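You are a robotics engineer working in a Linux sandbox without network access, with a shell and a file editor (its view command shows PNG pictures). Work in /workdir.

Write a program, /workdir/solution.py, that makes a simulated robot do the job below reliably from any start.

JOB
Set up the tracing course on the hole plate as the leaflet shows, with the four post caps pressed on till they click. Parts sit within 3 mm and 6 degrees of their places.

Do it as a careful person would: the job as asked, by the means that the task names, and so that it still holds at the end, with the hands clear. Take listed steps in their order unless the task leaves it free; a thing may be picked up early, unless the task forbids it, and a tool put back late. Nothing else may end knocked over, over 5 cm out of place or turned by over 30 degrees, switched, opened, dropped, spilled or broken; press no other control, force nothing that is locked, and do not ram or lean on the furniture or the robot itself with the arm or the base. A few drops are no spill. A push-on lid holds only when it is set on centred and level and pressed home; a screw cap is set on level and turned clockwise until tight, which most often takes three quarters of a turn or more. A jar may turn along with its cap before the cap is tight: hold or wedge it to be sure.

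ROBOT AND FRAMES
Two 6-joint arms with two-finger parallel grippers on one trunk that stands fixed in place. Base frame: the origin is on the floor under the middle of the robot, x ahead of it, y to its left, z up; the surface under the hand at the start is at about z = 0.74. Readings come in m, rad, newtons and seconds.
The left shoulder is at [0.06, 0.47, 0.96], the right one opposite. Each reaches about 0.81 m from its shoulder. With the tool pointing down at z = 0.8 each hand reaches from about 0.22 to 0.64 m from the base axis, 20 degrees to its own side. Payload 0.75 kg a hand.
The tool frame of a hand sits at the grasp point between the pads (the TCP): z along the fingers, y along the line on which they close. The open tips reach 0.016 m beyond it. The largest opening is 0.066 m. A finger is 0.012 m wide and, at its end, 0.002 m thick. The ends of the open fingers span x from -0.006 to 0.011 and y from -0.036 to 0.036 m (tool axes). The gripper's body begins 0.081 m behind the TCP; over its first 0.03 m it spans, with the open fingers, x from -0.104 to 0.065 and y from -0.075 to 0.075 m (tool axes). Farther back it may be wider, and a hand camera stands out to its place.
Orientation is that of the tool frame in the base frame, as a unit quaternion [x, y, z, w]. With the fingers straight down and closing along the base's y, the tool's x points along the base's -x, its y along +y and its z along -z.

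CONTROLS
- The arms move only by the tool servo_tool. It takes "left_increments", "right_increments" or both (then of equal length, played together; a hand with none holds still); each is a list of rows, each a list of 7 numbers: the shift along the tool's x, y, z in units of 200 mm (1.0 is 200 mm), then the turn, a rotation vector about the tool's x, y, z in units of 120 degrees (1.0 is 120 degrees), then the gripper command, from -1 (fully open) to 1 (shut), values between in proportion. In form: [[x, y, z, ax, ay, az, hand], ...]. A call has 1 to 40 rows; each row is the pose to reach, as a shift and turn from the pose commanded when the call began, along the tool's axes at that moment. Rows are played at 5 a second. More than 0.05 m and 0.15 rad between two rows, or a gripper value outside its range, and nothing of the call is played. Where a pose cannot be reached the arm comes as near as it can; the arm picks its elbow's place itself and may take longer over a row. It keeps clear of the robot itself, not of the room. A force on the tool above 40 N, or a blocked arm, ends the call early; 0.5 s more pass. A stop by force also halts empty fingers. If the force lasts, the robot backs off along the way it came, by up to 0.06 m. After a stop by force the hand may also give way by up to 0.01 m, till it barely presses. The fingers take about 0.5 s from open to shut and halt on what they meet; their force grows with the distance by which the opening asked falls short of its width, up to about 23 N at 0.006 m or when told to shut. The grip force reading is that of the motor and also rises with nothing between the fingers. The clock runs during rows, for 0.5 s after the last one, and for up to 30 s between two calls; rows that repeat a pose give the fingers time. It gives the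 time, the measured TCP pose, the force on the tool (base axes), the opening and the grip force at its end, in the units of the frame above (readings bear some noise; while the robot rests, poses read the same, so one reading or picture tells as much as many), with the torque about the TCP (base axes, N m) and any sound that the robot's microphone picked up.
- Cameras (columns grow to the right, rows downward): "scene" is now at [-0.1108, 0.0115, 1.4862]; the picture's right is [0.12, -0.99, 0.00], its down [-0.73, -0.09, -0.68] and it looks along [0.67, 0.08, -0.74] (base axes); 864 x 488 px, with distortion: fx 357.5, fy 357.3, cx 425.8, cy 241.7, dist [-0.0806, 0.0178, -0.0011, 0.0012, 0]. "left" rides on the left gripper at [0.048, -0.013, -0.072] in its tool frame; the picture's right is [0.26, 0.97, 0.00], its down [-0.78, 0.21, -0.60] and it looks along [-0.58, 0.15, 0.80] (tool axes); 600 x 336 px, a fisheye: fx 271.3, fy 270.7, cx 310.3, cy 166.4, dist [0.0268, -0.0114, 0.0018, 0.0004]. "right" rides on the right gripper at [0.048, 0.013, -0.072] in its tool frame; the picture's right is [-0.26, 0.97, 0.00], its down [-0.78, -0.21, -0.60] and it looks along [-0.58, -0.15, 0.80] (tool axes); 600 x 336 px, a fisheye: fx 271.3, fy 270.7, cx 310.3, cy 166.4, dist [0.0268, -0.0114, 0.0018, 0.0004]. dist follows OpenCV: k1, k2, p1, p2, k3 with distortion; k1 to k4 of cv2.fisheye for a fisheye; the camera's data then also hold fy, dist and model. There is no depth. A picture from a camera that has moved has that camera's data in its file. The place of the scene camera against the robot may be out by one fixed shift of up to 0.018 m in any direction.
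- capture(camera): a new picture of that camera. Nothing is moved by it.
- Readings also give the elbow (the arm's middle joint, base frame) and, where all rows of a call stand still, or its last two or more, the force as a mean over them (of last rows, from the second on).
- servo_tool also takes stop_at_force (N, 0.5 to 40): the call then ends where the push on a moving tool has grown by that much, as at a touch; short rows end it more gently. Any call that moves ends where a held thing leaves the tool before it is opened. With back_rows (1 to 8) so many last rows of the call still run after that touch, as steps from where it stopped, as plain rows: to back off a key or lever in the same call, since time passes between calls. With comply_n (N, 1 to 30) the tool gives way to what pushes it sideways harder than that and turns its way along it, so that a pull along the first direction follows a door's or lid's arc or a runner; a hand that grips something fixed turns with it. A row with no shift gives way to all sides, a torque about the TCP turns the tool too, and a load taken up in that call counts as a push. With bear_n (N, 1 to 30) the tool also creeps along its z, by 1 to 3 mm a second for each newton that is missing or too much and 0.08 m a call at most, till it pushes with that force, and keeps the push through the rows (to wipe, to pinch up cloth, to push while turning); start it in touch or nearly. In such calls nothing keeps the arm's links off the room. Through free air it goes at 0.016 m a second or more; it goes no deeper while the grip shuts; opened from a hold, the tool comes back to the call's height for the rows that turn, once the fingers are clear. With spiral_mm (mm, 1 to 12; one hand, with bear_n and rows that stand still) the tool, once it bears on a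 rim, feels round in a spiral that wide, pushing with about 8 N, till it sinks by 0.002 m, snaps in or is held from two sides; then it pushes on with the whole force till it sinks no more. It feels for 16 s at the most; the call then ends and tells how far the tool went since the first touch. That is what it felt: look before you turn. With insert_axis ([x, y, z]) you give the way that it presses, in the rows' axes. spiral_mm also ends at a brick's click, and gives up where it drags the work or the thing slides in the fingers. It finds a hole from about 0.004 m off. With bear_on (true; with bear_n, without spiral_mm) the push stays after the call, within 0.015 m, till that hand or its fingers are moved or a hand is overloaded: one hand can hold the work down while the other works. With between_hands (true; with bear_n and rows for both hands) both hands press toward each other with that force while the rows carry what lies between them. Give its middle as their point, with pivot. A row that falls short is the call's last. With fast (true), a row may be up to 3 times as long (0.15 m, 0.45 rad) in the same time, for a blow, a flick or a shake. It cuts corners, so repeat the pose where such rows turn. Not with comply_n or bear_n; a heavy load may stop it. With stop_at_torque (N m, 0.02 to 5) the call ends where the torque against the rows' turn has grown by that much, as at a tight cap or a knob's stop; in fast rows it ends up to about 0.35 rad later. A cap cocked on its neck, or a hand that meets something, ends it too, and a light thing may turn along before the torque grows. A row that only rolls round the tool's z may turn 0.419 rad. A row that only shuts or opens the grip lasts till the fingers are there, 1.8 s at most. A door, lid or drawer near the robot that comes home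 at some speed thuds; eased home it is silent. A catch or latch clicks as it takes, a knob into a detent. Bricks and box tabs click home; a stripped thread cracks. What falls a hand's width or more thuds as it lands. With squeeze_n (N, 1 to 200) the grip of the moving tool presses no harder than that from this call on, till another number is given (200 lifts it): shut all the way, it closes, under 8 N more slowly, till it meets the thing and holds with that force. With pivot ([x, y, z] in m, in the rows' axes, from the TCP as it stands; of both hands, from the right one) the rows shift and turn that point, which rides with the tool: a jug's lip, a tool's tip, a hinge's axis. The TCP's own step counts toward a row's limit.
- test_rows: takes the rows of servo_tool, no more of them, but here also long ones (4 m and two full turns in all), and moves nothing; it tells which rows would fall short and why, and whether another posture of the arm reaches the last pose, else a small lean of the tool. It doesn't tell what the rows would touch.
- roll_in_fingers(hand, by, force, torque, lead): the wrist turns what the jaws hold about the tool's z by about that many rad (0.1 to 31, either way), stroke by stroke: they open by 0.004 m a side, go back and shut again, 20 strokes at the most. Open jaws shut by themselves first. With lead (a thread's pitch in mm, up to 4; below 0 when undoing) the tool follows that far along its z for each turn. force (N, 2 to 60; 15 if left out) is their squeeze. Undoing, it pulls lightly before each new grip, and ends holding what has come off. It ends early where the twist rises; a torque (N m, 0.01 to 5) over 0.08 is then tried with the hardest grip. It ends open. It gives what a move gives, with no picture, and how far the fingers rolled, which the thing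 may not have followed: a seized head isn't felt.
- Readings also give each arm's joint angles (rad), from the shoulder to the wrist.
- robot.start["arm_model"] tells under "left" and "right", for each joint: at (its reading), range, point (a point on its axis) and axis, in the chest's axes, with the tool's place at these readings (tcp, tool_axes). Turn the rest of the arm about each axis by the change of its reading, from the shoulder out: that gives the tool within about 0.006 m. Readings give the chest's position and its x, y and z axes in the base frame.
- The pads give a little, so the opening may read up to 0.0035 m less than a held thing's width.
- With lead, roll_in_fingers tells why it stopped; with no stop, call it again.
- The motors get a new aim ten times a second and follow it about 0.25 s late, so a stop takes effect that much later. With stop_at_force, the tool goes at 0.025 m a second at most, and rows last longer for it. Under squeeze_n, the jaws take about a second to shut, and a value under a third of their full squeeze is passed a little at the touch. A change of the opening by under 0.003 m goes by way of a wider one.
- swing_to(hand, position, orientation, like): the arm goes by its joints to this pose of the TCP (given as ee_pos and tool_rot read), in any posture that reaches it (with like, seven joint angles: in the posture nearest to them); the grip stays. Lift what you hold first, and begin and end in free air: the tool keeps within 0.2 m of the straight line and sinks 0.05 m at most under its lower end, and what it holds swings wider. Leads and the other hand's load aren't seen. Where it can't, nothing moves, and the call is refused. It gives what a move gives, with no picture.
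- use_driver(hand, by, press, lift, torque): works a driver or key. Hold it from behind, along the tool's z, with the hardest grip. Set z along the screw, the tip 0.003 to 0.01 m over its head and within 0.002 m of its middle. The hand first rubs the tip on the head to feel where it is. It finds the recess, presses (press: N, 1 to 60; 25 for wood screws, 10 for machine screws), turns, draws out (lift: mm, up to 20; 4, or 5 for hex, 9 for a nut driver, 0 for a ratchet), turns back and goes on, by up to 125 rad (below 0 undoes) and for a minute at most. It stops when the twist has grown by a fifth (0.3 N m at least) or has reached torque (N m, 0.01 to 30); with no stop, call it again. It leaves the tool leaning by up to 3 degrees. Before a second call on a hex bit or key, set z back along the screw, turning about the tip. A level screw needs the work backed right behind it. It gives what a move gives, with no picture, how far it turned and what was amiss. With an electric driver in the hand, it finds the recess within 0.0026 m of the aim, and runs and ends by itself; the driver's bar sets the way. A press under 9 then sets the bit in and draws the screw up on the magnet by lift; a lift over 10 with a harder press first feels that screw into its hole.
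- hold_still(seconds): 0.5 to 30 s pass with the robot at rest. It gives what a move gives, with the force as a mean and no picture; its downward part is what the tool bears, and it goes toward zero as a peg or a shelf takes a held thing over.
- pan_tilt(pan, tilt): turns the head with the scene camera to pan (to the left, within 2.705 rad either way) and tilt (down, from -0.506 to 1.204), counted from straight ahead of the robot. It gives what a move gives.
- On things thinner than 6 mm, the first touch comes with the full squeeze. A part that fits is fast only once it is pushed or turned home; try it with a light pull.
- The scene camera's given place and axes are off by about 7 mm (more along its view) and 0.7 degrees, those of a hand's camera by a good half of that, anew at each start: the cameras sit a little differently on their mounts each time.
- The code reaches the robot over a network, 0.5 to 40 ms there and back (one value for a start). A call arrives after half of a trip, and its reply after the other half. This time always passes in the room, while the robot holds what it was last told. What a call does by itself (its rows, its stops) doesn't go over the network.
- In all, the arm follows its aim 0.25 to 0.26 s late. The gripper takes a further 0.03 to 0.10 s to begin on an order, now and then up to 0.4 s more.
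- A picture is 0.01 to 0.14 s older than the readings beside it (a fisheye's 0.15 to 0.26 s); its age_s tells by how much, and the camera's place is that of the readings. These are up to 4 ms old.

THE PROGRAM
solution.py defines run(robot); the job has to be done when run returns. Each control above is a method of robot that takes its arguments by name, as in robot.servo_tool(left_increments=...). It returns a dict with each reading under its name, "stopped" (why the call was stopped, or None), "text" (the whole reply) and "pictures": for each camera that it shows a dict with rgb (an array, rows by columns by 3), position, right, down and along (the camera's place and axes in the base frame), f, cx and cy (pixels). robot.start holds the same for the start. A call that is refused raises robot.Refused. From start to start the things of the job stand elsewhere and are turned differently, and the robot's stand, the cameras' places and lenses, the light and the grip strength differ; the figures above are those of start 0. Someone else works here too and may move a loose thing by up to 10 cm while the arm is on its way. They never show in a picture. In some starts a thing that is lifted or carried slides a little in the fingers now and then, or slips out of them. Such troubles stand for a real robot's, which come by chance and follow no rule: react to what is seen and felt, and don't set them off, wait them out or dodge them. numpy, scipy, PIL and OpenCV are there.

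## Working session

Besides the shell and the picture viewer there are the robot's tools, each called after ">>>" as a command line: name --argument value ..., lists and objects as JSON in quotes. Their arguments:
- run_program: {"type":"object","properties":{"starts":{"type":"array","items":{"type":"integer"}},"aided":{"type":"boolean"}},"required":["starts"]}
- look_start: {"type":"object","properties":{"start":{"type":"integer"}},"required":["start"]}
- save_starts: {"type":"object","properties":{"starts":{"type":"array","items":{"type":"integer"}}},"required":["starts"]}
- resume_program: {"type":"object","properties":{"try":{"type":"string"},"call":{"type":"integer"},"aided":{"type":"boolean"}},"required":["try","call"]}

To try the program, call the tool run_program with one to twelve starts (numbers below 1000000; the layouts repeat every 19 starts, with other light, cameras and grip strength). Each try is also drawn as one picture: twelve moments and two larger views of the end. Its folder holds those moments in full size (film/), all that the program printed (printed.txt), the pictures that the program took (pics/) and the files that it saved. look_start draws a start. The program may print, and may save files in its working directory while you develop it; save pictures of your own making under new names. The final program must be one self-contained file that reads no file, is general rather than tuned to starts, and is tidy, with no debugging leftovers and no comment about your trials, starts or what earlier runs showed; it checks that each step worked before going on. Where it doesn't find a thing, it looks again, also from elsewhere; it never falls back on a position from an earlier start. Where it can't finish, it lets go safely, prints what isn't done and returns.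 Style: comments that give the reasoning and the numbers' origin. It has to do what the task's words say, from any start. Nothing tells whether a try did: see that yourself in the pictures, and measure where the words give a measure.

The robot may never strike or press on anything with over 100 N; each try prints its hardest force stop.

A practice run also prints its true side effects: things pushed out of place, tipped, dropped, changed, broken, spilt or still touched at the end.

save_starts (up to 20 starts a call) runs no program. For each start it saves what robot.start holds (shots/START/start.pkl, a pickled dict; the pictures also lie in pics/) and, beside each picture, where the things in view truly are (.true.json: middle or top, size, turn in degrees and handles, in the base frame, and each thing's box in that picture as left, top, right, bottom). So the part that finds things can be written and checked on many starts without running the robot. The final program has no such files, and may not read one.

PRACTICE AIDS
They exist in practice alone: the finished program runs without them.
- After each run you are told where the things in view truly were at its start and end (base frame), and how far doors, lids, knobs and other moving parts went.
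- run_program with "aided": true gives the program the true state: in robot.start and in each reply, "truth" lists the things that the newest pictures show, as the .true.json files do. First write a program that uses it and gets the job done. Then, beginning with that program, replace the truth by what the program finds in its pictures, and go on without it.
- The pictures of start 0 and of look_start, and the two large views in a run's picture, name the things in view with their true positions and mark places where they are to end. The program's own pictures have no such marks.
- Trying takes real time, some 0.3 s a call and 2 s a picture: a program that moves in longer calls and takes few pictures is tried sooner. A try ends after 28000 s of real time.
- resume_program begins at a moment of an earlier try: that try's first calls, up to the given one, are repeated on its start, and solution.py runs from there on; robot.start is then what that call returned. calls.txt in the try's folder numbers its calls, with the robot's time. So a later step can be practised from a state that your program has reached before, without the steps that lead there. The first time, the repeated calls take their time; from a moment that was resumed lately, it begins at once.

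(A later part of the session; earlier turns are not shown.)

```bash
cd /workdir/dev; cat src/80_work.py src/90_run.py
```

```text
# ---------------------------------------------------------------- looking round

def facing(side, point, tilt, turn=0.0):
    """Tool axes that lean by tilt away from the shoulder towards a point, turned by turn."""
    return tool_axes(heading(point - shoulder(side)) + turn, tilt)


def vantage(arm, point, distance):
    """A comfortable pose from which the hand's camera has a point in front of the fingers."""
    for tilt in (0, -0.15, 0.15, -0.3, 0.3, 0.45, 0.6, 0.75):
        axes = facing(arm.side, point, tilt)
        sight = axes @ unit([-0.28, -0.08 * SIDES[arm.side], 0.96])
        tool = Pose(point - distance * sight - axes @ arm.cal.mount.p, axes)
        tool = tool.shifted([max(past_trunk(tool) + 1 * MM, 0), 0, 0])
        if strain(arm.cal, tool) < 0.8:
            break
    return tool


class Lookout:
    """Gets to know the arms and the bench."""

    # Tilt, turn and distance of the views that calibrate an arm; between them all joints move.
    CALIBRATION_VIEWS = [(0.1, 0, 0.22), (0.0, -0.9, 0.14), (0.45, -0.6, 0.12), (0.5, 0, 0.25),
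                         (0.45, 0.6, 0.12), (0.0, 0.9, 0.14), (-0.25, 0, 0.16), (0.25, 0, 0.1)]
    # In front of the fingers a view covers 0.15 m by 0.5 m, so these show all that is in reach twice.
    SWEEP = {side: [(x, ys[0]) for x in (0.27, 0.39, 0.51, 0.62)] + [(x, ys[1]) for x in (0.59, 0.48, 0.37, 0.25)]
             for side, ys in (('right', (-0.43, -0.2)), ('left', (0.3, 0.05)))}

    def __init__(self, robot):
        self.robot = robot
        self.arms = {side: Arm(robot, side) for side in SIDES}
        self.bench = None
        self.doubts = []            # where a closer look did not bear out a find

    @property
    def height(self):
        return self.bench.safe_height() if self.bench else 0.87

    def use(self, side):
        """One arm works at a time, with the other one parked."""
        for other in self.arms.values():
            if other.side != side:
                other.park(self.height)
        return self.arms.get(side)

    def plate_from_afar(self):
        """The plate to within a few centimetres, by the head's camera."""
        self.use(None)
        for pan, tilt in ((-0.1, 0.9), (0.25, 0.75), (-0.4, 1.05)):
            self.robot.pan_tilt(pan=pan, tilt=tilt)
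            picture = self.robot.capture(camera='scene')['pictures']['scene']
            plate = find_plate(View(picture, given_camera(picture)))
            if plate is not None:
                return plate
        raise Mishap('the hole plate is not to be seen')

    def calibrate(self):
        """Both hands look at the plate's holes from all round; that gives their errors and its place."""
        plate, sightings, views = self.plate_from_afar(), [], []
        for side in SIDES:
            arm = self.use(side)
            for tilt, turn, distance in self.CALIBRATION_VIEWS:
                axes = facing(side, plate.p, tilt, turn)
                tool = Pose(plate.p - distance * axes @ arm.cal.mount.R[:, 2], axes)
                tool.p[2] = max(tool.p[2], 0.89)
                for _ in range(30):
                    if strain(arm.cal, tool) > 1:
                        tool.p += 0.01 * unit((shoulder(side) - tool.p) * [1, 1, 0])
                arm.travel(tool, self.height)
                view = arm.look()
                match = match_holes(view, plate, 0.03 if any(seen[0] == side for seen in sightings) else 0.08)
                if match is not None:
                    sightings.append((side, arm.q, plate.inv() * match[2]))
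                    views.append(view)
                    plate = calibrate(self.arms, plate, sightings)
            if sum(seen[0] == side for seen in sightings) < 4:
                raise Mishap(f'the {side} hand does not see the holes of the plate')
        for view, (_, _, camera) in zip(views, sightings):
            view.pose = plate * camera
        self.bench = Bench(right_way_round(views, plate))

    def sweep(self, shift):
        views = []
        for side in sorted(SIDES, key=lambda side: self.arms[side].parked):
            arm = self.use(side)
            for x, y in self.SWEEP[side]:
                arm.travel(vantage(arm, np.array([x, y, TABLE_Z]) + shift, 0.28), self.height)
                views.append(arm.look())
        return views

    def follow_plate(self, views):
        """Finds the plate in these views; if it is far from where it was, the head's camera helps."""
        bench = self.bench
        near = sorted(views, key=lambda view: np.linalg.norm(view.pose.p + [0.1, 0, 0] - bench.plate.p))[:4]
        for far in (False, True):
            guess = self.plate_from_afar() if far else bench.plate
            found = [plate for plate in (plate_in(view, guess, 0.05) for view in near) if plate is not None]
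            for plate in found:
                if sum(np.linalg.norm(plate.p - other.p) < 6 * MM for other in found) > max(1, len(found) / 2):
                    return bench.move_plate(right_way_round(near, plate) if far else plate)
        raise Mishap('the hole plate is not to be seen')

    def survey(self, shift=np.zeros(3)):
        """Looks the whole bench over: checks the loose parts known so far and seeks the others."""
        bench, views = self.bench, self.sweep(shift)
        self.follow_plate(views)
        survey = Survey(views, (0.17, 0.76), (-0.66, 0.52))
        bench.boards = survey.boards()
        nearest = min(pose.p[0] - np.abs(pose.R[0, :2]) @ size / 2 for pose, size in bench.decks[1:] or bench.decks)
        bench.front = survey.front_edge(nearest - 0.02)
        for part in [part for part in bench.parts if part.step is None]:
            part.pose, score = refine(views, part.kind, part.pose)
            if score < FOUND:
                bench.parts.remove(part)
        for kind in (ARCH, WAVE, ZIGZAG, START_CONE, FINISH_CONE, BALL, TEACH, CAP, POST, RING):
            lacking = sum(step.kind is kind for step in COURSE) - sum(part.kind is kind for part in bench.parts)
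            if lacking:
                bench.parts += survey.find(kind, bench.decks, bench.parts, lacking, self.doubts)
        bench.complete()
        return survey


# ---------------------------------------------------------------- handling a part

EMPTY = 0.8 * MM    # shut on nothing, the fingers read less than this
SEEN = 0.42         # likeness that confirms a part where it is expected; bare ground scores under 0.35


def spot(view, kind, pose, reach):
    """A part's pose in one close view, if it is within reach of pose; else None."""
    shifts, scores = score_grid([view], kind, pose, reach, 1.2 * MM)
    pose = pose.shifted(shifts[np.argmax(scores - 0.05 * np.sum(shifts ** 2, axis=1) / reach ** 2)])
    spread = play(kind, pose) * ([0.5, 0.5, 0.4, 1, 1, 0.4] if kind.family == 'contour' else 0.6)
    pose = fit_shape([view], shape_at(kind, pose), pose, spread)[0]
    return pose if score_grid([view], kind, pose, 0.6 * MM, 0.6 * MM)[1].max() > SEEN else None


def spot_in_hand(view, tool, kind, grip, held):
    """The pose of the held part in the tool's frame. It may have slid along the pads or swung between them.

    A cap or a ring is too squat to show a swing, and a wire leaves a contour some play in all ways.
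    """
    squat, best = kind.height < 0.02, (-np.inf, held)
    slides = level_grid((-7 * MM, 7.5 * MM), (-10 * MM, 10.5 * MM), 0, 1 * MM).reshape(-1, 3)[:, [0, 2, 1]]
    for swing in np.array([0] if squat else [0, 4, -4, 8, -8, 13, -13]) * DEG:
        swung = Pose(PAD, rot_y(swing)) * Pose(-PAD) * held
        scores = likeness(view, kind, tool * swung, slides @ tool.R.T)[0]
        scores -= 0.02 * np.linalg.norm(slides, axis=1) / (2 * MM) + 0.025 * np.sqrt(abs(swing) / (4 * DEG))
        if scores.max() > best[0]:
            best = (scores.max(), swung.shifted(slides[scores.argmax()]))
    spread = np.array([1.5 * MM, 1.5 * MM, 1.2 * MM, 1.2 * DEG, (1 if squat else 3) * DEG, 1.2 * DEG * (kind.family == 'contour')])
    if grip.width < kind.width / 2:
        spread *= [1.5, 2, 1, 2, 1, 2]
    return tool.inv() * fit_shape([view], kind.shape, tool * best[1], spread, (6, 4, 3, 2, 1.5))[0]


def levelled(pose):
    return Pose(pose.p, rot_z(heading(pose.R[:, 0])))


class Carry:
    """One leg of a part's way: picking it up, carrying it and putting it down."""

    def __init__(self, lookout, part, leg, step=None):
        self.bench, self.height, self.doubts = lookout.bench, lookout.height, lookout.doubts
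        self.part, self.kind, self.leg, self.grip, self.step = part, part.kind, leg, leg.grip, step
        self.arm = lookout.use(leg.side)
        self.arm.clicked = False
        self.held = None            # the part's pose in the tool's frame
        self.aloft = False          # whether the part would fall if the fingers opened
        self.lens = None            # any view from this hand, to work out what others would show
        self.on_plate = self.bench.on_plate(leg.target)
        self.local = self.bench.plate.inv() * leg.target
        self.neighbours = self.bench.assembly(leg.target) if self.on_plate else None
        self.sink = self.bench.socket(self.kind, leg.target)        # from the first touch to the seat

    def approach(self):
        """Puts the open fingers round the part; False if it has shifted enough to call for a new plan."""
        arm, leg, kind, grip = self.arm, self.leg, self.kind, self.grip.pose
        arm.travel(arm.backed_off(leg.source * grip, self.height), self.height, leg.openings[0])
        self.lens = arm.look()
        pose = spot(self.lens, kind, leg.source, 0.01)
        if pose is None:
            self.doubts.append(self.part.middle)
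            self.bench.parts.remove(self.part)
            raise Mishap(f'the {kind.name} is not where it was')
        self.part.pose = pose
        if np.linalg.norm(pose.p - leg.source.p) > 6 * MM:
            return False
        arm.travel(pose * grip, self.height)
        for _ in range(4):
            arm.settle(pose * grip)
            pose = spot(arm.look(), kind, pose, 4 * MM)
            if pose is None:
                break
            self.part.pose = pose
            off = np.abs((pose * grip).to_local(arm.tool.to_world(PAD)) - PAD)
            if np.all(off < [1.8 * MM, 1.3 * MM, 1.8 * MM]):
                return True
        raise Mishap(f'the {kind.name} is not between the fingers')

    def take(self):
        """Closes the fingers; that centres the part between the pads and squares it to them."""
        arm, grip = self.arm, self.grip
        held = arm.tool.inv() * self.part.pose
        axes = rot_y(heading((held.R @ grip.pose.R)[[2, 0], 2])) @ grip.pose.R.T
        self.held = Pose(held.to_world(grip.pad) * [1, 0, 1] - axes @ grip.pad, axes)
        arm.set_opening(0)
        if not self.is_firm():
            raise Mishap(f'the fingers did not take the {self.kind.name}')

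    def is_firm(self):
        """The pads give, so the opening reads up to 3.5 mm less than the part's width."""
        return max(self.grip.width - 5 * MM, EMPTY) < self.arm.gap < self.grip.width + 2 * MM

    def aim(self, seat, above=0.0):
        return seat.shifted(above * UP) * self.held.inv()

    def look(self):
        """Sees how the part sits in the hand; returns the view, with the part masked out."""
        arm = self.arm
        view = arm.look()
        if not self.is_firm():
            raise Mishap(f'the {self.kind.name} has slipped from the grip')
        self.held = spot_in_hand(view, arm.tool, self.kind, self.grip, self.held)
        arm.load = self.held.to_world(self.kind.skin)
        view.free[cv2.dilate(paint(view, self.kind.shape.pieces, arm.tool * self.held), disc(2)) > 0] = 0
        if np.linalg.norm(vec_of(self.held.R @ self.grip.pose.R)) > 15 * DEG:
            raise Mishap(f'the {self.kind.name} has swung in the grip')
        return view

    def by_neighbours(self, view, seat):
        """The seat as the parts already in place round it show it; None if they do not.

        A right fit finds over 0.4 of their outline, a wrong one under 0.3.
        """
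        if self.neighbours is not None:
            spread = np.array([1.2 * MM, 1.2 * MM, 0.8 * MM, 0.2 * DEG, 0.2 * DEG, 0.3 * DEG])
            seat, found = fit_shape([view], self.neighbours, seat, spread, (5, 3, 2, 1.5))
            if found > 0.38:
                return seat
        return None

    def seat_in(self, view):
        """The seat by a close view, in which the plate's holes and parts show up the arm's last errors."""
        if not self.on_plate:
            return self.leg.target
        plate, holes = plate_close_up(view, self.bench.plate)
        seat = plate * self.local
        return levelled(seat.towards(self.by_neighbours(view, seat) or seat, 1 / (1 + holes ** 2 / 5)))

    def overviews(self, tool, part=None):
        """Safe poses near a tool pose; first those that show most holes of the plate, and the part if given."""
        arm, bench, lens = self.arm, self.bench, self.lens
        hand = paint(lens, fingers(arm.gap), lens.pose * arm.cal.mount.inv())
        if self.held is not None:
            hand |= paint(lens, self.kind.shape.pieces, lens.pose * arm.cal.mount.inv() * self.held)
        clear = np.uint8(cv2.dilate(hand, disc(10)) == 0)
        clear[:10] = 0
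        holes = bench.plate.to_world(HOLE_POINTS)
        others = [other for other in bench.parts if bench.on_plate(other.pose) and other is not self.part]
        level = rot_z(heading(tool.R[:, 1]))
        ranked = []
        for across, back, rise in itertools.product((0, -0.04, 0.04), (0, -0.03, 0.03, 0.06), (0, 0.04)):
            pose = arm.backed_off(tool, bench.safe_height() + rise).shifted(level @ [across, back, 0])
            camera = within_reach(arm.side, pose) * arm.cal.mount
            seen = sample(clear, lens.project(holes, camera), cv2.INTER_NEAREST) > 0
            for other in others:
                seen &= ~other.kind.shape.hides(other.pose.to_local(holes), other.pose.to_local(camera.p))
            merit = min(seen.sum(), 7) - 25 * np.linalg.norm([across, back, rise])
            if part is not None:
                skin = part.pose.to_world(part.kind.skin)
                merit += 12 * sample(clear, lens.project(skin, camera), cv2.INTER_NEAREST).mean()
            ranked.append((merit, pose))
        return [pose for _, pose in sorted(ranked, key=lambda entry: -entry[0])]

    def check_plate(self):
        """Makes sure from a safe height that the plate is still there, and follows small shifts of it."""
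        bench, seat = self.bench, self.leg.target
        for tool in self.overviews(self.aim(seat))[:3]:
            self.arm.travel(tool, self.height)
            view = self.look()
            plate = plate_in(view, bench.plate, 0.025)
            if plate is None and self.by_neighbours(view, seat):
                return
            if plate is not None and np.linalg.norm((plate * self.local).p - seat.p) < 0.02:
                return bench.move_plate(plate)
        raise Mishap('the hole plate is not where it was')

    def bring(self):
        """Lifts the part and carries it to just above its seat; returns that seat."""
        arm, seat = self.arm, self.leg.target
        self.aloft, arm.load = True, self.held.to_world(self.kind.skin)
        arm.line(arm.tool.shifted(0.024 * UP), 0.008)
        if self.on_plate:
            self.check_plate()
            seat = self.bench.plate * self.local
        arm.travel(self.aim(seat), self.height)
        arm.settle(self.aim(seat, self.sink + 0.011), self.held.p, 3 * MM)
        return self.seat_in(self.look())

    def thread(self, seat, sink, looking):
        """Gets a peg into its hole or a part onto its stems; returns the seat as it was felt.

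        The plate slides under a few newtons, so the part is never dragged over it: it is let down
        gently, and if it does not sink in it is lifted and tried at the likeliest place that is left.
        The chamfers catch a miss of about 1.5 mm, and the seat is known about that well.
        """
        arm, is_bar = self.arm, self.kind.family == 'contour'
        ends = np.outer([-1, 1] if is_bar else [0], [HOLE_SPAN, 0, 0])
        span = np.arange(-15, 16) * 0.3 * MM
        # The errors that the seat may have: along x, along y, and a twist that moves a bar's ends apart in y.
        x, y, twist = np.meshgrid(span, span, span if is_bar else [0], indexing='ij')
        chance = np.exp(-((x ** 2 + y ** 2) / (1.2 * MM) ** 2 + (twist / (0.8 * MM)) ** 2) / 2)
        for _ in range(10):
            best = np.unravel_index(gaussian_filter(chance, 3).argmax(), chance.shape)
            trial = seat * Pose([x[best], y[best], 0], rot_z(twist[best] / HOLE_SPAN))
            arm.settle(self.aim(trial, sink + 3 * MM), self.held.p, 1.5 * MM)
            arm.lower(self.aim(trial, sink - 6 * MM), self.held.p, 4, 5 * MM)
            if is_bar:          # with one end on a stem's tip it swings in the fingers
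                self.look()
            pose = seat.inv() * arm.tool * self.held
            if arm.clicked or pose.to_world(ends)[:, 2].max() < sink - 3 * MM:
                return seat * levelled(Pose(pose.p * [1, 1, 0], pose.R))
            for end, got in zip(ends[:, 0], pose.to_world(ends)):
                miss = np.hypot(x + end - got[0], y + twist * end / HOLE_SPAN - got[1])
                catches = 0.05 + 0.85 * np.exp(-(miss / (1.5 * MM)) ** 4)
                chance *= catches if got[2] < sink - 3 * MM else 1 - catches
            arm.line(self.aim(trial, sink + 0.012), 6 * MM)
            view = self.look()
            seat = self.seat_in(view) if looking else seat
        raise Mishap(f'the {self.kind.name} does not go in')

    def press(self, seat):
        """Lowers the part till it rests on its seat. A cap is pressed on till it is heard to click."""
        if self.kind is CAP and self.step:
            self.arm.lower(self.aim(seat, -8 * MM), self.held.p, 20, 4 * MM)
            if self.arm.clicked:
                self.part.pose, self.part.step = self.bench.place(self.step), self.step
        else:
            self.arm.lower(self.aim(seat, -2.5 * MM), self.held.p, 4, 6 * MM)

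    def let_go(self, opening):
        arm = self.arm
        if arm.opening == 0:
            arm.relax()
            arm.set_opening(opening)
        arm.load, self.held = arm.load[:0], None
        arm.line(arm.tool.shifted(0.03 * UP), 0.01)

    def inspect(self, tool):
        """Looks at the part that was put down from this pose of the tool; True if it is on its seat."""
        arm, kind, bench = self.arm, self.kind, self.bench
        arm.travel(self.overviews(tool, self.part)[0], bench.safe_height())
        view = arm.look()
        if self.on_plate:
            bench.move_plate(plate_in(view, bench.plate, 0.015) or bench.plate)
        seat = self.seat_in(view)
        if not self.sink:
            pose = spot(view, kind, seat, 8 * MM)
            self.part.pose = pose or seat
            return pose is not None
        # In a hole or on stems it can only be too high, or lean a little.
        heights = np.arange(-2, self.sink / MM + 4) * MM
        pose = seat.shifted(heights[np.argmax(likeness(view, kind, seat, np.outer(heights, UP))[0] - 4 * np.abs(heights))] * UP)
        spread = np.array([0.5 * MM, 0.5 * MM, 2 * MM, 0.7 * DEG, 0.7 * DEG, 0])
        pose = fit_shape([view], shape_at(kind, pose), pose, spread, (3, 2, 1.5))[0]
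        self.part.pose = (bench.plate * self.local) * (seat.inv() * pose)
        score = score_grid([view], kind, pose, 0.6 * MM, 0.6 * MM)[1].max()
        return score > SEEN - 0.07 and np.linalg.norm(pose.p - seat.p) < 2.5 * MM

    def run(self):
        if not self.approach():
            return
        self.take()
        part, seat = self.part, self.leg.target
        off = part.pose.p - seat.p
        if self.step and is_upright(part.pose) and np.hypot(*off[:2]) < 3 * MM and off[2] < self.sink / 2:
            # It is in already and only has to be pressed home; a pull on a cap would draw out its post.
            seat = levelled(part.pose.shifted(-off[2] * UP))
        else:
            seat = self.bring()
            if self.sink:
                seat = self.thread(seat, self.sink, True)
            else:
                self.arm.settle(self.aim(seat, 4 * MM), self.held.p, 1.5 * MM)
        self.aloft, part.pose = False, seat
        self.press(seat)
        tool = self.arm.tool
        self.let_go(self.leg.openings[1])
        seated = self.inspect(tool)
        if self.step and (part.step if self.kind is CAP else seated):
            part.pose, part.step = self.bench.place(self.step), self.step
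        elif self.step or not seated:
            raise Mishap(f'the {self.kind.name} is not home')

    def put_back(self):
        """Sets the part down by touch where it came from; one that has slipped may hang much lower."""
        arm, home = self.arm, self.part.pose
        sink, slack = self.bench.socket(self.kind, home), 0 if self.is_firm() else 0.065
        arm.travel(self.aim(home), self.height + slack)
        if sink and not slack:
            arm.settle(self.aim(home, sink + 0.011), self.held.p, 3 * MM)
            home = self.thread(home, sink, False)
        else:
            arm.settle(self.aim(home, slack + 0.015), self.held.p, 3 * MM)
        arm.lower(self.aim(home, -2.5 * MM), self.held.p, 3, 6 * MM)

    def give_up(self):
        """After a mishap: what is still held is put back, and the hand is lifted clear."""
        arm = self.arm
        try:
            if self.aloft:
                arm.set_opening(0)
                if arm.gap > EMPTY:
                    self.put_back()
        finally:
            self.let_go(max(*self.leg.openings, self.kind.width + 9 * MM))
            arm.line(arm.raised(arm.tool, self.height), 0.015)


# ---------------------------------------------------------------- the job

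class Job(Lookout):
    def __init__(self, robot):
        super().__init__(robot)
        self.failed = []            # (kind, leg) of what went wrong; the planner shies away from the like

    def open_steps(self):
        done = [part.step for part in self.bench.parts] if self.bench else []
        return [step for step in COURSE if step not in done]

    def next_move(self):
        """The part, step and legs to go on with. Of like steps the farthest comes first, while there is room."""
        bench, steps = self.bench, self.open_steps()
        kind = steps[0].kind
        steps = sorted((step for step in steps if step.kind is kind),
                       key=lambda step: -min(np.linalg.norm(bench.place(step).p - shoulder(side)) for side in SIDES))
        parts = [part for part in bench.parts if part.kind is kind and part.step is None]
        if not parts:
            raise Mishap(f'no {kind.name} is to be seen')
        parts.sort(key=lambda part: (not bench.on_plate(part.pose), np.linalg.norm(part.pose.p - bench.plate.p)))
        # One that is at its place already, though not home, stays there.
        pairs = [(part, step) for step in steps for part in parts
                 if np.linalg.norm((part.pose.p - bench.place(step).p)[:2]) < 0.012]
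        cals = {side: arm.cal for side, arm in self.arms.items()}
        for part, step in pairs + [(part, steps[0]) for part in parts]:
            legs = Planner(bench, cals, part, [leg for what, leg in self.failed if what is kind]).route(bench.place(step))
            if legs:
                return part, step, legs
        raise Mishap(f'there is no way to bring the {steps[0].name}')

    def work(self):
        """Takes one part one leg further."""
        part, step, legs = self.next_move()
        carry = Carry(self, part, legs[0], step if len(legs) == 1 else None)
        try:
            carry.run()
        except Exception:
            self.failed.append((part.kind, legs[0]))
            carry.give_up()
            raise

    def review(self):
        """A last look: a part that is missing from its place and lies elsewhere has to be put in again."""
        bench, survey = self.bench, self.survey()
        for part in [part for part in bench.parts if part.kind is not POST]:        # the caps vouch for the posts
            if refine(survey.views, part.kind, part.pose, np.repeat([1 * MM, 0], 3))[1] < SEEN:
                others = [other for other in bench.parts if other is not part]
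                for stray in survey.find(part.kind, bench.decks, others, 1, self.doubts):
                    if np.linalg.norm((stray.middle - part.middle)[:2]) > 0.02:
                        part.pose, part.step = stray.pose, None
                        raise Mishap(f'the {part.kind.name} has left its place')


def run(robot):
    job = Job(robot)
    # After each mishap the bench is looked over anew, each time from slightly different places.
    shifts = itertools.cycle(np.array([(0, 0, 0), (0.03, 0.05, -0.03), (-0.03, -0.05, -0.03), (0.02, -0.1, 0.02)]))
    futile = 0                      # mishaps since the last step that was done
    for shift in itertools.islice(shifts, 25):
        left = len(job.open_steps())
        try:
            job.use(None)
            if job.bench is None:
                job.calibrate()
            job.survey(shift)
            for _ in range(4 * len(COURSE)):
                if job.open_steps():
                    job.work()
            job.review()
            break
        except Exception as trouble:
            print('Looking again:', trouble)
        futile = futile + 1 if len(job.open_steps()) >= left else 0
        if futile == 6:
            break
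    try:
        job.use(None)
    except (Mishap, robot.Refused) as trouble:
        print('The hands are not parked:', trouble)
    left = [step.name for step in job.open_steps()]
    print('Not done: ' + ', '.join(left) if left else 'The course is set up.')
```

```bash
cd /workdir/dev; cat src/52_parts.py src/55_fit.py src/60_bench.py src/70_search.py
```

```text
# ---------------------------------------------------------------- the parts and the leaflet
# Sizes are in mm and were measured on close-up pictures. A part's frame has its origin in the
# middle of its underside, z up and, for a contour, x along the bar.

class Kind:
    """One sort of part. It has its colour up to the height tinted, most of it about the height middle.

    holds lists where the pads may take it, as (x, height, width there, dislike).
    """

    def __init__(self, name, family, pieces, colour, tinted, middle, width, holds):
        self.name, self.family, self.colour, self.holds = name, family, colour, holds
        self.tinted, self.middle, self.width = tinted * MM, middle * MM, width * MM
        self.shape = Shape(pieces)
        self.skin = self.shape.skin(4 * MM)
        self.height = self.skin[:, 2].max()
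        self.pegged = family in ('pin', 'post')
        # In a hole the peg does not show.
        self.seated_shape = Shape(pieces[1:]) if self.pegged else self.shape


def heights(width, *best_first):
    return [(0, height, width, 0.12 * rank) for rank, height in enumerate(best_first)]


def pin(name, colour, tinted, middle, *head):
    body = [(9.3, 14), (9.9, 14.6), (9.9, 27.4), (9.3, 28)]
    return Kind(name, 'pin', lathe(PEG_PROFILE, body, *head), colour, tinted, middle, 20, heights(20, 23, 25.5, 21, 27.5))


def contour(name, colour, half_wire):
    """A bar with a hole near each end and a 5 mm wire, symmetric about the middle, on two collars."""
    path = np.array(half_wire + [(-x, z) for x, z in half_wire[-2::-1]])
    knots = [lathe(ball_profile(2.5, z, 4), count=8)[0] + [x * MM, 0, 0] for x, z in path]
    marks = [lathe(profile, count=16)[0] + [side * x * MM, 0, 0] for side in (-1, 1)
             for x, profile in ((60, [(4.5, 8), (4.5, 8.05)]), (35.5, [(4.3, 8), (4.3, 10)]))]
    wire = [np.concatenate(pair) for pair in zip(knots, knots[1:])]
    # The deeper the fingers reach past the bar and the nearer its middle, the safer it hangs.
    holds = [(x, height, 22, dislike + (x / 25) ** 2) for x in (0, -10, 10, -20, 20)
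             for height, dislike in ((1.5, 0), (4, 0.3), (7.5, 1))] + [(0, half_wire[-1][1] - 1, 5, WIRE_COST)]
    return Kind(name, 'contour', [slab(142, 22, 0, 8, 7)] + marks + wire, colour, 8.02, 4, 22, holds)


WIRE_COST = 0.8
PEG = 14 * MM               # length of the 8 mm peg under each pin and post
PEG_PROFILE = [(3, 0), (4, 1), (4, 14)]
START_CONE = pin('start cone', 'green', 58, 27, [(9, 28), (0.6, 58)])
FINISH_CONE = pin('finish cone', 'red', 58, 27, [(9, 28), (0.6, 58)])
BALL = pin('gauge ball', 'black', 28.1, 19, [(3, 28), (3, 47)], ball_profile(10, 56))
TEACH = pin('teach point', 'brass', 70, 26, [(3.9, 28), (3.9, 53), (0.3, 70)])
POST = Kind('post', 'post', lathe(PEG_PROFILE, [(8.4, 14), (9, 14.6), (9, 43.4), (8.4, 44)],
                                  [(4, 44), (4, 69.5), (3.2, 71.3), (2, 72)]), 'polished steel', 72, 32, 18,
            heights(18, 33, 38, 27))
ZIGZAG = contour('zigzag contour', 'black', [(35.5, 10), (35.5, 52), (32, 58), (15, 32), (0, 62)])
WAVE = contour('wave contour', 'blue', [(35.5, 10), (35, 32), (30, 52), (22, 59.5), (13, 50), (0, 33)])
ARCH = contour('arch contour', 'red', [(35.5, 10), (35.5, 35), (32, 50), (24, 61), (13, 67.5), (0, 69.5)])
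RING = Kind('ring', 'ring', lathe([(9.9, 0), (9.9, 8)], [(4.5, 8), (4.5, 8.05)]), 'steel', 8.02, 4, 20, heights(20, 7.8))
CAP = Kind('cap', 'cap', lathe([(8.9, 0), (8.9, 14), (6.5, 18)]), 'orange', 18, 9, 18, heights(18, 10, 12, 14))

HOLE_SPAN = 60 * MM         # from a contour's middle to each of its holes
STEM_TOP = 58 * MM          # of a post above the plate; its shoulder is at 30 mm


class Step:
    """One part's place: its holes and the height of its underside above the plate."""

    def __init__(self, kind, holes, height):
        self.kind, self.holes, self.height = kind, holes.split(), height * MM
        self.name = f"{kind.name} at {'-'.join(self.holes)}"


# The leaflet in its order. Like parts that follow each other are in one of its pictures.
COURSE = [Step(START_CONE, 'A2', -14), Step(FINISH_CONE, 'F3', -14), Step(BALL, 'D3', -14), Step(TEACH, 'C2', -14),
          *[Step(POST, hole, -14) for hole in ('B1', 'E1', 'B4', 'E4')],
          Step(ZIGZAG, 'B4 E4', 30), Step(WAVE, 'B1 E1', 30), Step(ARCH, 'B1 B4', 38),
          *[Step(RING, hole, 38) for hole in ('E1', 'E4')],
          *[Step(CAP, hole, 47) for hole in ('B1', 'E1', 'B4', 'E4')]]

PLATE_SIZE = np.array([0.25, 0.18])
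BOARD_SIZE = np.array([0.25, 0.21])
BOARD = Shape([slab(*BOARD_SIZE / MM, -22, 0, 5)])


class Part:
    def __init__(self, kind, pose):
        self.kind, self.pose = kind, pose
        self.step = None            # the step of the leaflet that it has been put in place for

    @property
    def middle(self):
        return self.pose.to_world(self.kind.middle * UP)


def is_upright(pose):
    return pose.R[2, 2] > 0.9


def shape_at(kind, pose):
    """What shows of a part at this pose."""
    in_hole = abs(pose.p[2] - (DECK_Z - PEG)) < 4 * MM and is_upright(pose)
    return kind.seated_shape if in_hole else kind.shape


# ---------------------------------------------------------------- fitting a shape to pictures

def edge_strength(view, pixels, normals):
    """Relative change of colour per pixel across a line with these normals."""
    change = sample(view.slope_x, pixels) * normals[..., :1] + sample(view.slope_y, pixels) * normals[..., 1:]
    return np.sqrt(np.sum(change ** 2, axis=-1))


def find_edges(view, pixels, normals, reach):
    """For each point of an outline: how far out along its normal the edge lies, and a weight."""
    steps = np.linspace(-reach, reach, int(8 * reach) + 1)
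    strength = edge_strength(view, pixels[:, None] + steps[:, None] * normals[:, None], normals[:, None])
    is_peak = (strength[:, 1:-1] >= strength[:, :-2]) & (strength[:, 1:-1] > strength[:, 2:])
    merit = is_peak * np.sqrt(strength[:, 1:-1]) * np.exp(-(steps[1:-1] / reach) ** 2)
    best, rows = merit.argmax(axis=1) + 1, np.arange(len(pixels))
    before, peak, after = (strength[rows, best + k] for k in (-1, 0, 1))
    finer = np.clip(0.5 * (after - before) / np.maximum(2 * peak - before - after, 1e-9), -0.5, 0.5)
    weight = (merit.max(axis=1) > 0) * peak ** 2 / (peak ** 2 + 0.03 ** 2)
    return steps[best] + finer * (steps[1] - steps[0]), weight


def fit_shape(views, shape, start, spread, reaches=(4, 3, 2, 1.5)):
    """Moves a shape onto its edges in the views; returns its pose and the share of its outline found.

    spread gives the uncertainty of start: three shifts and three turns along the part's own axes.
    """
    x, found = np.zeros(6), 0.0

    def place(values):
        return start * Pose().nudged(values * spread)

    for reach in reaches:
        slopes, gaps, weights = [], [], []
        for view in views:
            points, pixels, normals = outline(view, shape, place(x))
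            seen = view.shows(pixels)
            points, pixels, normals = points[seen], pixels[seen], normals[seen]
            gap, weight = find_edges(view, pixels, normals, reach)
            moved = [view.project(place(x + 0.01 * e).to_world(points)) - pixels for e in np.eye(6)]
            slopes.append(np.sum(np.array(moved) * normals, axis=2).T / 0.01)
            gaps.append(gap)
            weights.append(weight)
        slope, gap, weight = map(np.concatenate, (slopes, gaps, weights))
        if len(gap) < 6:
            return start, 0.0
        step = np.zeros(6)
        for width in (reach, reach / 2, reach / 4, reach / 4):
            trust = weight / (1 + ((gap - slope @ step) / width) ** 2) ** 2 / 0.8 ** 2
            step = np.linalg.solve((slope.T * trust) @ slope + np.eye(6), (slope.T * trust) @ gap - x)
        x = x + step
        found = np.mean(weight * (np.abs(gap - slope @ step) < 0.8))
    return place(x), found


def likeness(view, kind, pose, shifts):
    """How well (0 to 1) a part fits a picture at each of these shifts, and the share of it that is in view.

    Half of the score is for edges along its outline, half for its colour inside and not outside.
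    """
    size = view.focal[0] * kind.width / np.linalg.norm(pose.p - view.pose.p)
    points, _, normals = outline(view, shape_at(kind, pose), pose, max(2.0, size / 6))
    pixels = view.project(pose.to_world(points)[None] + shifts[:, None])
    seen = view.shows(pixels)
    strength = edge_strength(view, pixels, normals[None])
    sharp = strength / (strength + 0.04)
    edges = np.sum(seen * sharp, axis=1) / (seen.sum(axis=1) + 3)
    tinted = seen & (points[:, 2] <= kind.tinted)
    inside, outside = (sample(view.colour(kind.colour), pixels + normals * step * max(1.5, size / 12)) for step in (-1, 1))
    # Steel looks like the table and the plate, so in front of those only its edges speak for it.
    colour = inside * (1 - (1 - sharp if 'steel' in kind.colour else 0.8) * outside)
    return (edges + np.sum(tinted * colour, axis=1) / (tinted.sum(axis=1) + 3)) / 2, seen.mean(axis=1)


# ---------------------------------------------------------------- the bench and the room on it

# What stands 8 mm proud of the boards, in a board's frame (x away from the robot): the blocks
# under the contours and the pegs for the rings on one, the pegs for the caps on the other.
CONTOUR_RACK = np.array([(x + along, y + across, 8) for x in (-21, 34, 89) for y in (-42, 42)
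                         for along in range(-16, 17, 4) for across in (-4, 4)]
                        + [(-88 + a, y + b, 8) for y in (-35, 35) for a in (-2, 2) for b in (-2, 2)]) * MM
CAP_RACK = np.array([(-80 + a, y + b, 8) for y in (-75, -25, 25, 75) for a in (-2, 2) for b in (-2, 2)]) * MM


def on_deck(decks, points, margin=0.0):
    """Whether points lie over the plate or a board; a deck is (pose, size)."""
    over = np.zeros(np.shape(points)[:-1], bool)
    for pose, size in decks:
        over |= np.all(np.abs(pose.to_local(points)[..., :2]) < size / 2 + margin, axis=-1)
    return over


class Bench:
    """Where everything is, as far as we know."""

    def __init__(self, plate):
        self.plate, self.boards = plate, []
        self.front = np.inf             # x of the table's front edge
        self.back = np.inf              # x of the foot of the leaflet, at the least
        self.racks = np.zeros((0, 3))
        self.parts = []

    @property
    def decks(self):
        return [(self.plate, PLATE_SIZE)] + [(board, BOARD_SIZE) for board in self.boards]

    def complete(self):
        """Adds what follows from the parts' places: which rack is on which board, and the free depth."""
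        caps = np.array([part.pose.p for part in self.parts if part.kind in (POST, CAP)]).reshape(-1, 3)
        self.racks = self.racks[:0]
        for board in self.boards:
            has_caps = on_deck([(board, BOARD_SIZE)], caps).any()
            self.racks = np.r_[self.racks, board.to_world(CAP_RACK if has_caps else CONTOUR_RACK)]
        depths = [pose.p[0] + np.abs(pose.R[0, :2]) @ size / 2 for pose, size in self.decks]
        self.back = max(depths + [part.middle[0] + 0.02 for part in self.parts])

    def place(self, step):
        """The pose that a step of the leaflet asks for."""
        holes = np.array([HOLES[name] for name in step.holes])
        return self.plate * Pose(holes.mean(axis=0) + step.height * UP, rot_z(heading(holes[-1] - holes[0])))

    def on_plate(self, pose):
        return bool(on_deck(self.decks[:1], pose.p)) and pose.p[2] > DECK_Z - PEG - 4 * MM

    def move_plate(self, plate):
        """The plate was seen elsewhere; what stands on it has gone along."""
        plate = Pose([*plate.p[:2], DECK_Z], rot_z(heading(plate.R[:, 0])))
        change = plate * self.plate.inv()
        for part in self.parts:
            if self.on_plate(part.pose):
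                part.pose = change * part.pose
        self.plate = plate

    def socket(self, kind, pose):
        """How deep a part at this pose stands in a hole or on a board's peg."""
        if not is_upright(pose) or not on_deck(self.decks, pose.p):
            return 0.0
        if kind.pegged:
            return PEG * (pose.p[2] < DECK_Z - PEG / 2)
        if self.on_plate(pose):
            return max(DECK_Z + STEM_TOP - pose.p[2], 0) * (pose.p[2] > DECK_Z + 0.025)
        on_peg = np.linalg.norm(self.racks[:, :2] - pose.p[:2], axis=1).min(initial=1) < 6 * MM
        return 8 * MM * (on_peg and kind.family != 'contour')

    def at_rest(self, part):
        """A part's pose without the millimetre or two by which a fit may have it sunk or floating."""
        sunk = self.socket(part.kind, part.pose) * part.kind.pegged
        gap = self.ground(part.middle) - sunk - part.pose.to_world(part.kind.skin)[:, 2].min()
        return part.pose.shifted(gap * (abs(gap) < 3 * MM) * UP)

    def assembly(self, frame):
        """The parts put in place within 0.14 m of a frame, as one shape in that frame; None if there are none."""
        pieces = [(frame.inv() * part.pose).to_world(piece) for part in self.parts
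                  if part.step and np.linalg.norm(part.pose.p - frame.p) < 0.14 for piece in part.kind.seated_shape.pieces]
        return Shape(pieces) if pieces else None

    def points(self, without=None):
        """Points all over everything that stands on the table and the decks."""
        return np.concatenate([self.racks, self.plate.to_world(NAME_BAR)]
                              + [part.pose.to_world(part.kind.skin) for part in self.parts if part is not without])

    def safe_height(self):
        """Above this nothing is in the way; a contour on its board, the tallest loose thing, ends at 0.842."""
        return max(0.842, self.points()[:, 2].max()) + 0.018

    def ground(self, points, margin=0.0):
        return np.where(on_deck(self.decks, points, margin), DECK_Z, TABLE_Z)


FINGER_SHAPE, BODY_SHAPE = Shape(FINGER), Shape(HAND_BODY)
FINGER_SKIN, BODY_SKIN = FINGER_SHAPE.skin(6 * MM), BODY_SHAPE.skin(15 * MM)


def hand_skin(gap):
    return np.concatenate([BODY_SKIN] + [(FINGER_SKIN + [0, gap / 2, 0]) * [1, sign, 1] for sign in (-1, 1)])


def tightness(bench, points, tool, gap):
    """How near the hand comes to the points or the ground: 0 with room to spare, inf if it may touch.

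    The fingers are placed by sight to about a millimetre, and the body's outline is known to
    about 3 mm; the cost is 1 at twice that. Only the fingertips may skim the ground.
    """
    local = tool.to_local(points)
    local = local[(np.abs(local[:, 1]) < 0.1) & (np.abs(local[:, 0] + 0.025) < 0.11) & (local[:, 2] < 0.03)]
    folded = np.c_[local[:, 0], np.abs(local[:, 1]) - gap / 2, local[:, 2]]
    hand = tool.to_world(hand_skin(gap))
    above = hand[:, 2] - bench.ground(hand, 3 * MM)
    body = hand[:len(BODY_SKIN)]
    finger_room = FINGER_SHAPE.distance(folded[np.abs(folded[:, 0]) < 0.045]).min(initial=1) / MM
    body_room = min(BODY_SHAPE.distance(local[local[:, 2] < -0.05]).min(initial=1), above[:len(body)].min(),
                    np.min(bench.back + 0.6 * (body[:, 2] - TABLE_Z) - body[:, 0])) / (3 * MM)  # the leaflet leans back
    if finger_room < 0.7 or body_room < 0.5 or above.min() < 0.6 * MM:
        return np.inf
    return np.exp(0.9 * (2 - finger_room)) + np.exp(1.2 * (2 - body_room))


# ---------------------------------------------------------------- finding things

def best_views(views, kind, pose, count):
    """The views that show a part at this pose best: whole and from near."""
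    points = pose.to_world(kind.skin[::max(1, len(kind.skin) // 12)])
    merit = np.array([np.mean(view.shows(view.project(points))) ** 2 / np.linalg.norm(pose.p - view.pose.p)
                      for view in views])
    return [views[k] for k in np.argsort(-merit)[:count] if merit[k] > max(0.45 * merit.max(), 1.6)]


def score_grid(views, kind, pose, reach, step):
    """Level shifts within reach and a part's likeness at each, as a mean over the views.

    The views disagree by a millimetre or two, so each counts with its best score one step around.
    """
    count = int(round(reach / step))
    shifts = level_grid(*[(-count * step, (count + 0.5) * step)] * 2, 0, step)
    total, weight = 0, 0.02 if len(views) == 1 else 0.05
    for view in views:
        score, seen = (x.reshape(shifts.shape[:2]) for x in likeness(view, kind, pose, shifts.reshape(-1, 3)))
        total = total + seen * (0.7 * cv2.dilate(score, np.ones((3, 3))) + 0.3 * score)
        weight = weight + seen
    return shifts.reshape(-1, 3), (np.zeros(shifts.shape[:2]) + total / weight).ravel()


def play(kind, pose):
    """How far a resting part may be from a first guess: shifts and turns along its own axes."""
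    if kind.family == 'contour':        # it may lie askew across the board's blocks
        return np.array([6 * MM, 6 * MM, 4 * MM, 1 * DEG, 2 * DEG, 6 * DEG])
    if abs(pose.R[2, 2]) > 0.9:
        return np.array([4 * MM, 4 * MM, 1.2 * MM, 0, 0, 0])
    vertical = np.abs(pose.R[2])
    return np.r_[(4 - 2.8 * vertical) * MM, (1 + 9 * vertical[:2]) * DEG, 0]


def refine(views, kind, pose, spread=None):
    """A part's pose fitted to the views, and its likeness there."""
    views = best_views(views, kind, pose, 3)
    if not views:
        return pose, 0.0
    reaches = (7, 5, 3, 2, 1.5) if kind.family == 'contour' else (3, 2, 1.5)
    pose = fit_shape(views, shape_at(kind, pose), pose, play(kind, pose) if spread is None else spread, reaches)[0]
    return pose, score_grid(views, kind, pose, 0.6 * MM, 0.6 * MM)[1].max()


def resting_poses(kind, point, level, toppled):
    """The ways in which a part may stand or, if toppled, lie on a level with its middle over a point."""
    x, y = point[:2]
    if kind.family == 'contour':
        lift = 4 * MM if level == DECK_Z else 0     # halfway between the board and its 8 mm blocks
        return [] if toppled else [Pose([x, y, level + lift], rot_z(yaw)) for yaw in np.arange(0, 180, 7.5) * DEG]
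    if not toppled:
        sunk = [PEG] if kind.pegged and level == DECK_Z else []
        return [Pose([x, y, level - depth]) for depth in sunk + [0]]
    axes = [rot_z(yaw) @ rot_y(np.pi / 2) for yaw in np.arange(0, 360, 15) * DEG]
    poses = [Pose(np.array([x, y, level + kind.width / 2]) - kind.middle * R[:, 2], R) for R in axes]
    return poses + ([Pose([x, y, level + kind.height], rot_y(np.pi))] if kind is CAP else [])


class Survey:
    """What a set of views shows of a stretch of the table."""

    STEP = 2.5 * MM

    def __init__(self, views, x_range, y_range):
        self.views, self.ranges = views, (x_range, y_range)
        self.projections = {}

    def blobs(self, colour, z, smallest, agreement=0.45):
        """Patches of the level z that have a colour in most views, as their points; smallest is an area."""
        grid = level_grid(*self.ranges, z, self.STEP)
        if z not in self.projections:
            pixels = [view.project(grid).astype(np.float32) for view in self.views]
            weights = [view.shows(at) / np.sum((grid - view.pose.p) ** 2, axis=2) for view, at in zip(self.views, pixels)]
            self.projections[z] = pixels, np.float32(weights / (np.sum(weights, axis=0) + 1))
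        share = sum(sample(view.patches(colour), at) * weight for view, at, weight in zip(self.views, *self.projections[z]))
        # The closing bridges the wire that crosses a contour's bar.
        mask = cv2.morphologyEx(np.uint8(share > agreement), cv2.MORPH_CLOSE, disc(1))
        count, labels, stats, _ = cv2.connectedComponentsWithStats(mask)
        return [grid[labels == k] for k in range(1, count) if stats[k, 4] * self.STEP ** 2 > smallest]

    def boards(self):
        found = []
        for points in self.blobs('wood', DECK_Z, 0.3 * BOARD_SIZE.prod(), 0.65):
            middle, size, angle = cv2.minAreaRect(np.float32(points[:, :2]))
            yaw = (angle + 90 * (size[1] > size[0]) + 90) % 180 - 90
            pose = Pose([*middle, DECK_Z], rot_z(yaw * DEG))
            near = [view for view in self.views if np.linalg.norm(view.pose.p - pose.p) < 0.42]
            spread = np.array([8 * MM, 8 * MM, 0, 0, 0, 3 * DEG])
            found.append(fit_shape(near, BOARD, pose, spread, (10, 8, 6, 4, 2))[0])
        return found

    def front_edge(self, limit):
        """x of the table's front edge: the last long straight edge before limit; limit if there is none."""
        grid = level_grid((self.ranges[0][0], limit), (-0.45, 0.3), TABLE_Z, self.STEP)
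        steps = np.full(grid.shape[:2], np.nan)
        for view in sorted(self.views, key=lambda view: -view.pose.p[0]):
            pixels = view.project(grid)
            grey = np.where(view.shows(pixels), np.log(sample(view.grey, pixels) + 10), np.nan)
            change = np.abs(np.roll(grey, 2, axis=0) - np.roll(grey, -2, axis=0))
            steps[2:-2] = np.where(np.isnan(change), steps, change)[2:-2]
        edges = np.nonzero(np.mean(np.nan_to_num(steps) > 0.12, axis=1) > 0.4)[0]
        return grid[edges[-1], 0, 0] if len(edges) else limit

    def leads(self, kind, decks):
        """Places worth a closer look for this kind, as (point, level, reach, credit for being usual)."""
        leads, is_bar = [], kind.family == 'contour'
        for level, z in ((TABLE_Z, 0.745 if is_bar else 0.752), (DECK_Z, 0.771)):
            for points in self.blobs(kind.colour, z, (25 * MM if is_bar else 10 * MM) ** 2):
                middle, size, _ = cv2.minAreaRect(np.float32(points[:, :2]))
                middle = np.array([*middle, z]) if is_bar else points.mean(axis=0)
                if (0.05 < max(size) < 0.18 if is_bar else max(size) < 0.085) and (
                        on_deck(decks, middle, 0.01) if level == DECK_Z else not on_deck(decks, middle, -0.005)):
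                    # A bar may be partly hidden, and a tall part's patch trails away from the camera.
                    slack = (0.142 - min(max(size), 0.142)) / 2 if is_bar else 0.3 * max(max(size) - 0.02, 0)
                    leads.append((middle, level, 0.008 + slack, 0.0))
        # Steel has no colour that gives it away, so its places on the boards are looked at in any case.
        homes = {POST: [(81, y, 0) for y in (-75, -25, 25, 75)], RING: [(-88, y, 0) for y in (-35, 35)]}.get(kind, [])
        return leads + [(board.to_world(np.array(home) * MM), DECK_Z, 0.008 if kind is POST else 0.02, 0.08)
                        for board, _ in decks[1:] for home in homes]

    def find(self, kind, decks, known, wanted, doubts=()):
        """Up to wanted parts of this kind apart from the known ones; doubts are points of past mistakes."""
        found, leads = [], self.leads(kind, decks)
        for toppled in (False, True):
            guesses = []
            for point, level, reach, credit in leads:
                poses = resting_poses(kind, point, level, toppled)[:1 if credit else None]
                views = best_views(self.views, kind, poses[0], 3) if poses and not (credit and toppled) else []
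                for pose in poses if views else []:
                    shifts, scores = score_grid(views, kind, pose, reach, max(2 * MM, reach / 12))
                    guesses.append((scores.max() + credit, credit, pose.shifted(shifts[scores.argmax()])))
            for _, credit, pose in sorted(guesses, key=lambda guess: -guess[0])[:3 * wanted + 3]:
                pose, score = refine(self.views, kind, pose)
                part = Part(kind, pose)
                found.append((score + credit - 0.1 * sum(np.linalg.norm(part.middle - at) < 0.02 for at in doubts), part))
            chosen = []
            for score, part in sorted(found, key=lambda entry: -entry[0]):
                others = known + [other for _, other in chosen]
                if score > FOUND and all(other.kind.shape.distance(other.pose.to_local([part.middle]))[0] > 3 * MM for other in others):
                    chosen.append((score, part))
            if len(chosen) >= wanted and chosen[wanted - 1][0] > SURE:
                break
        return [part for _, part in chosen[:wanted]]


FOUND, SURE = 0.48, 0.62
```

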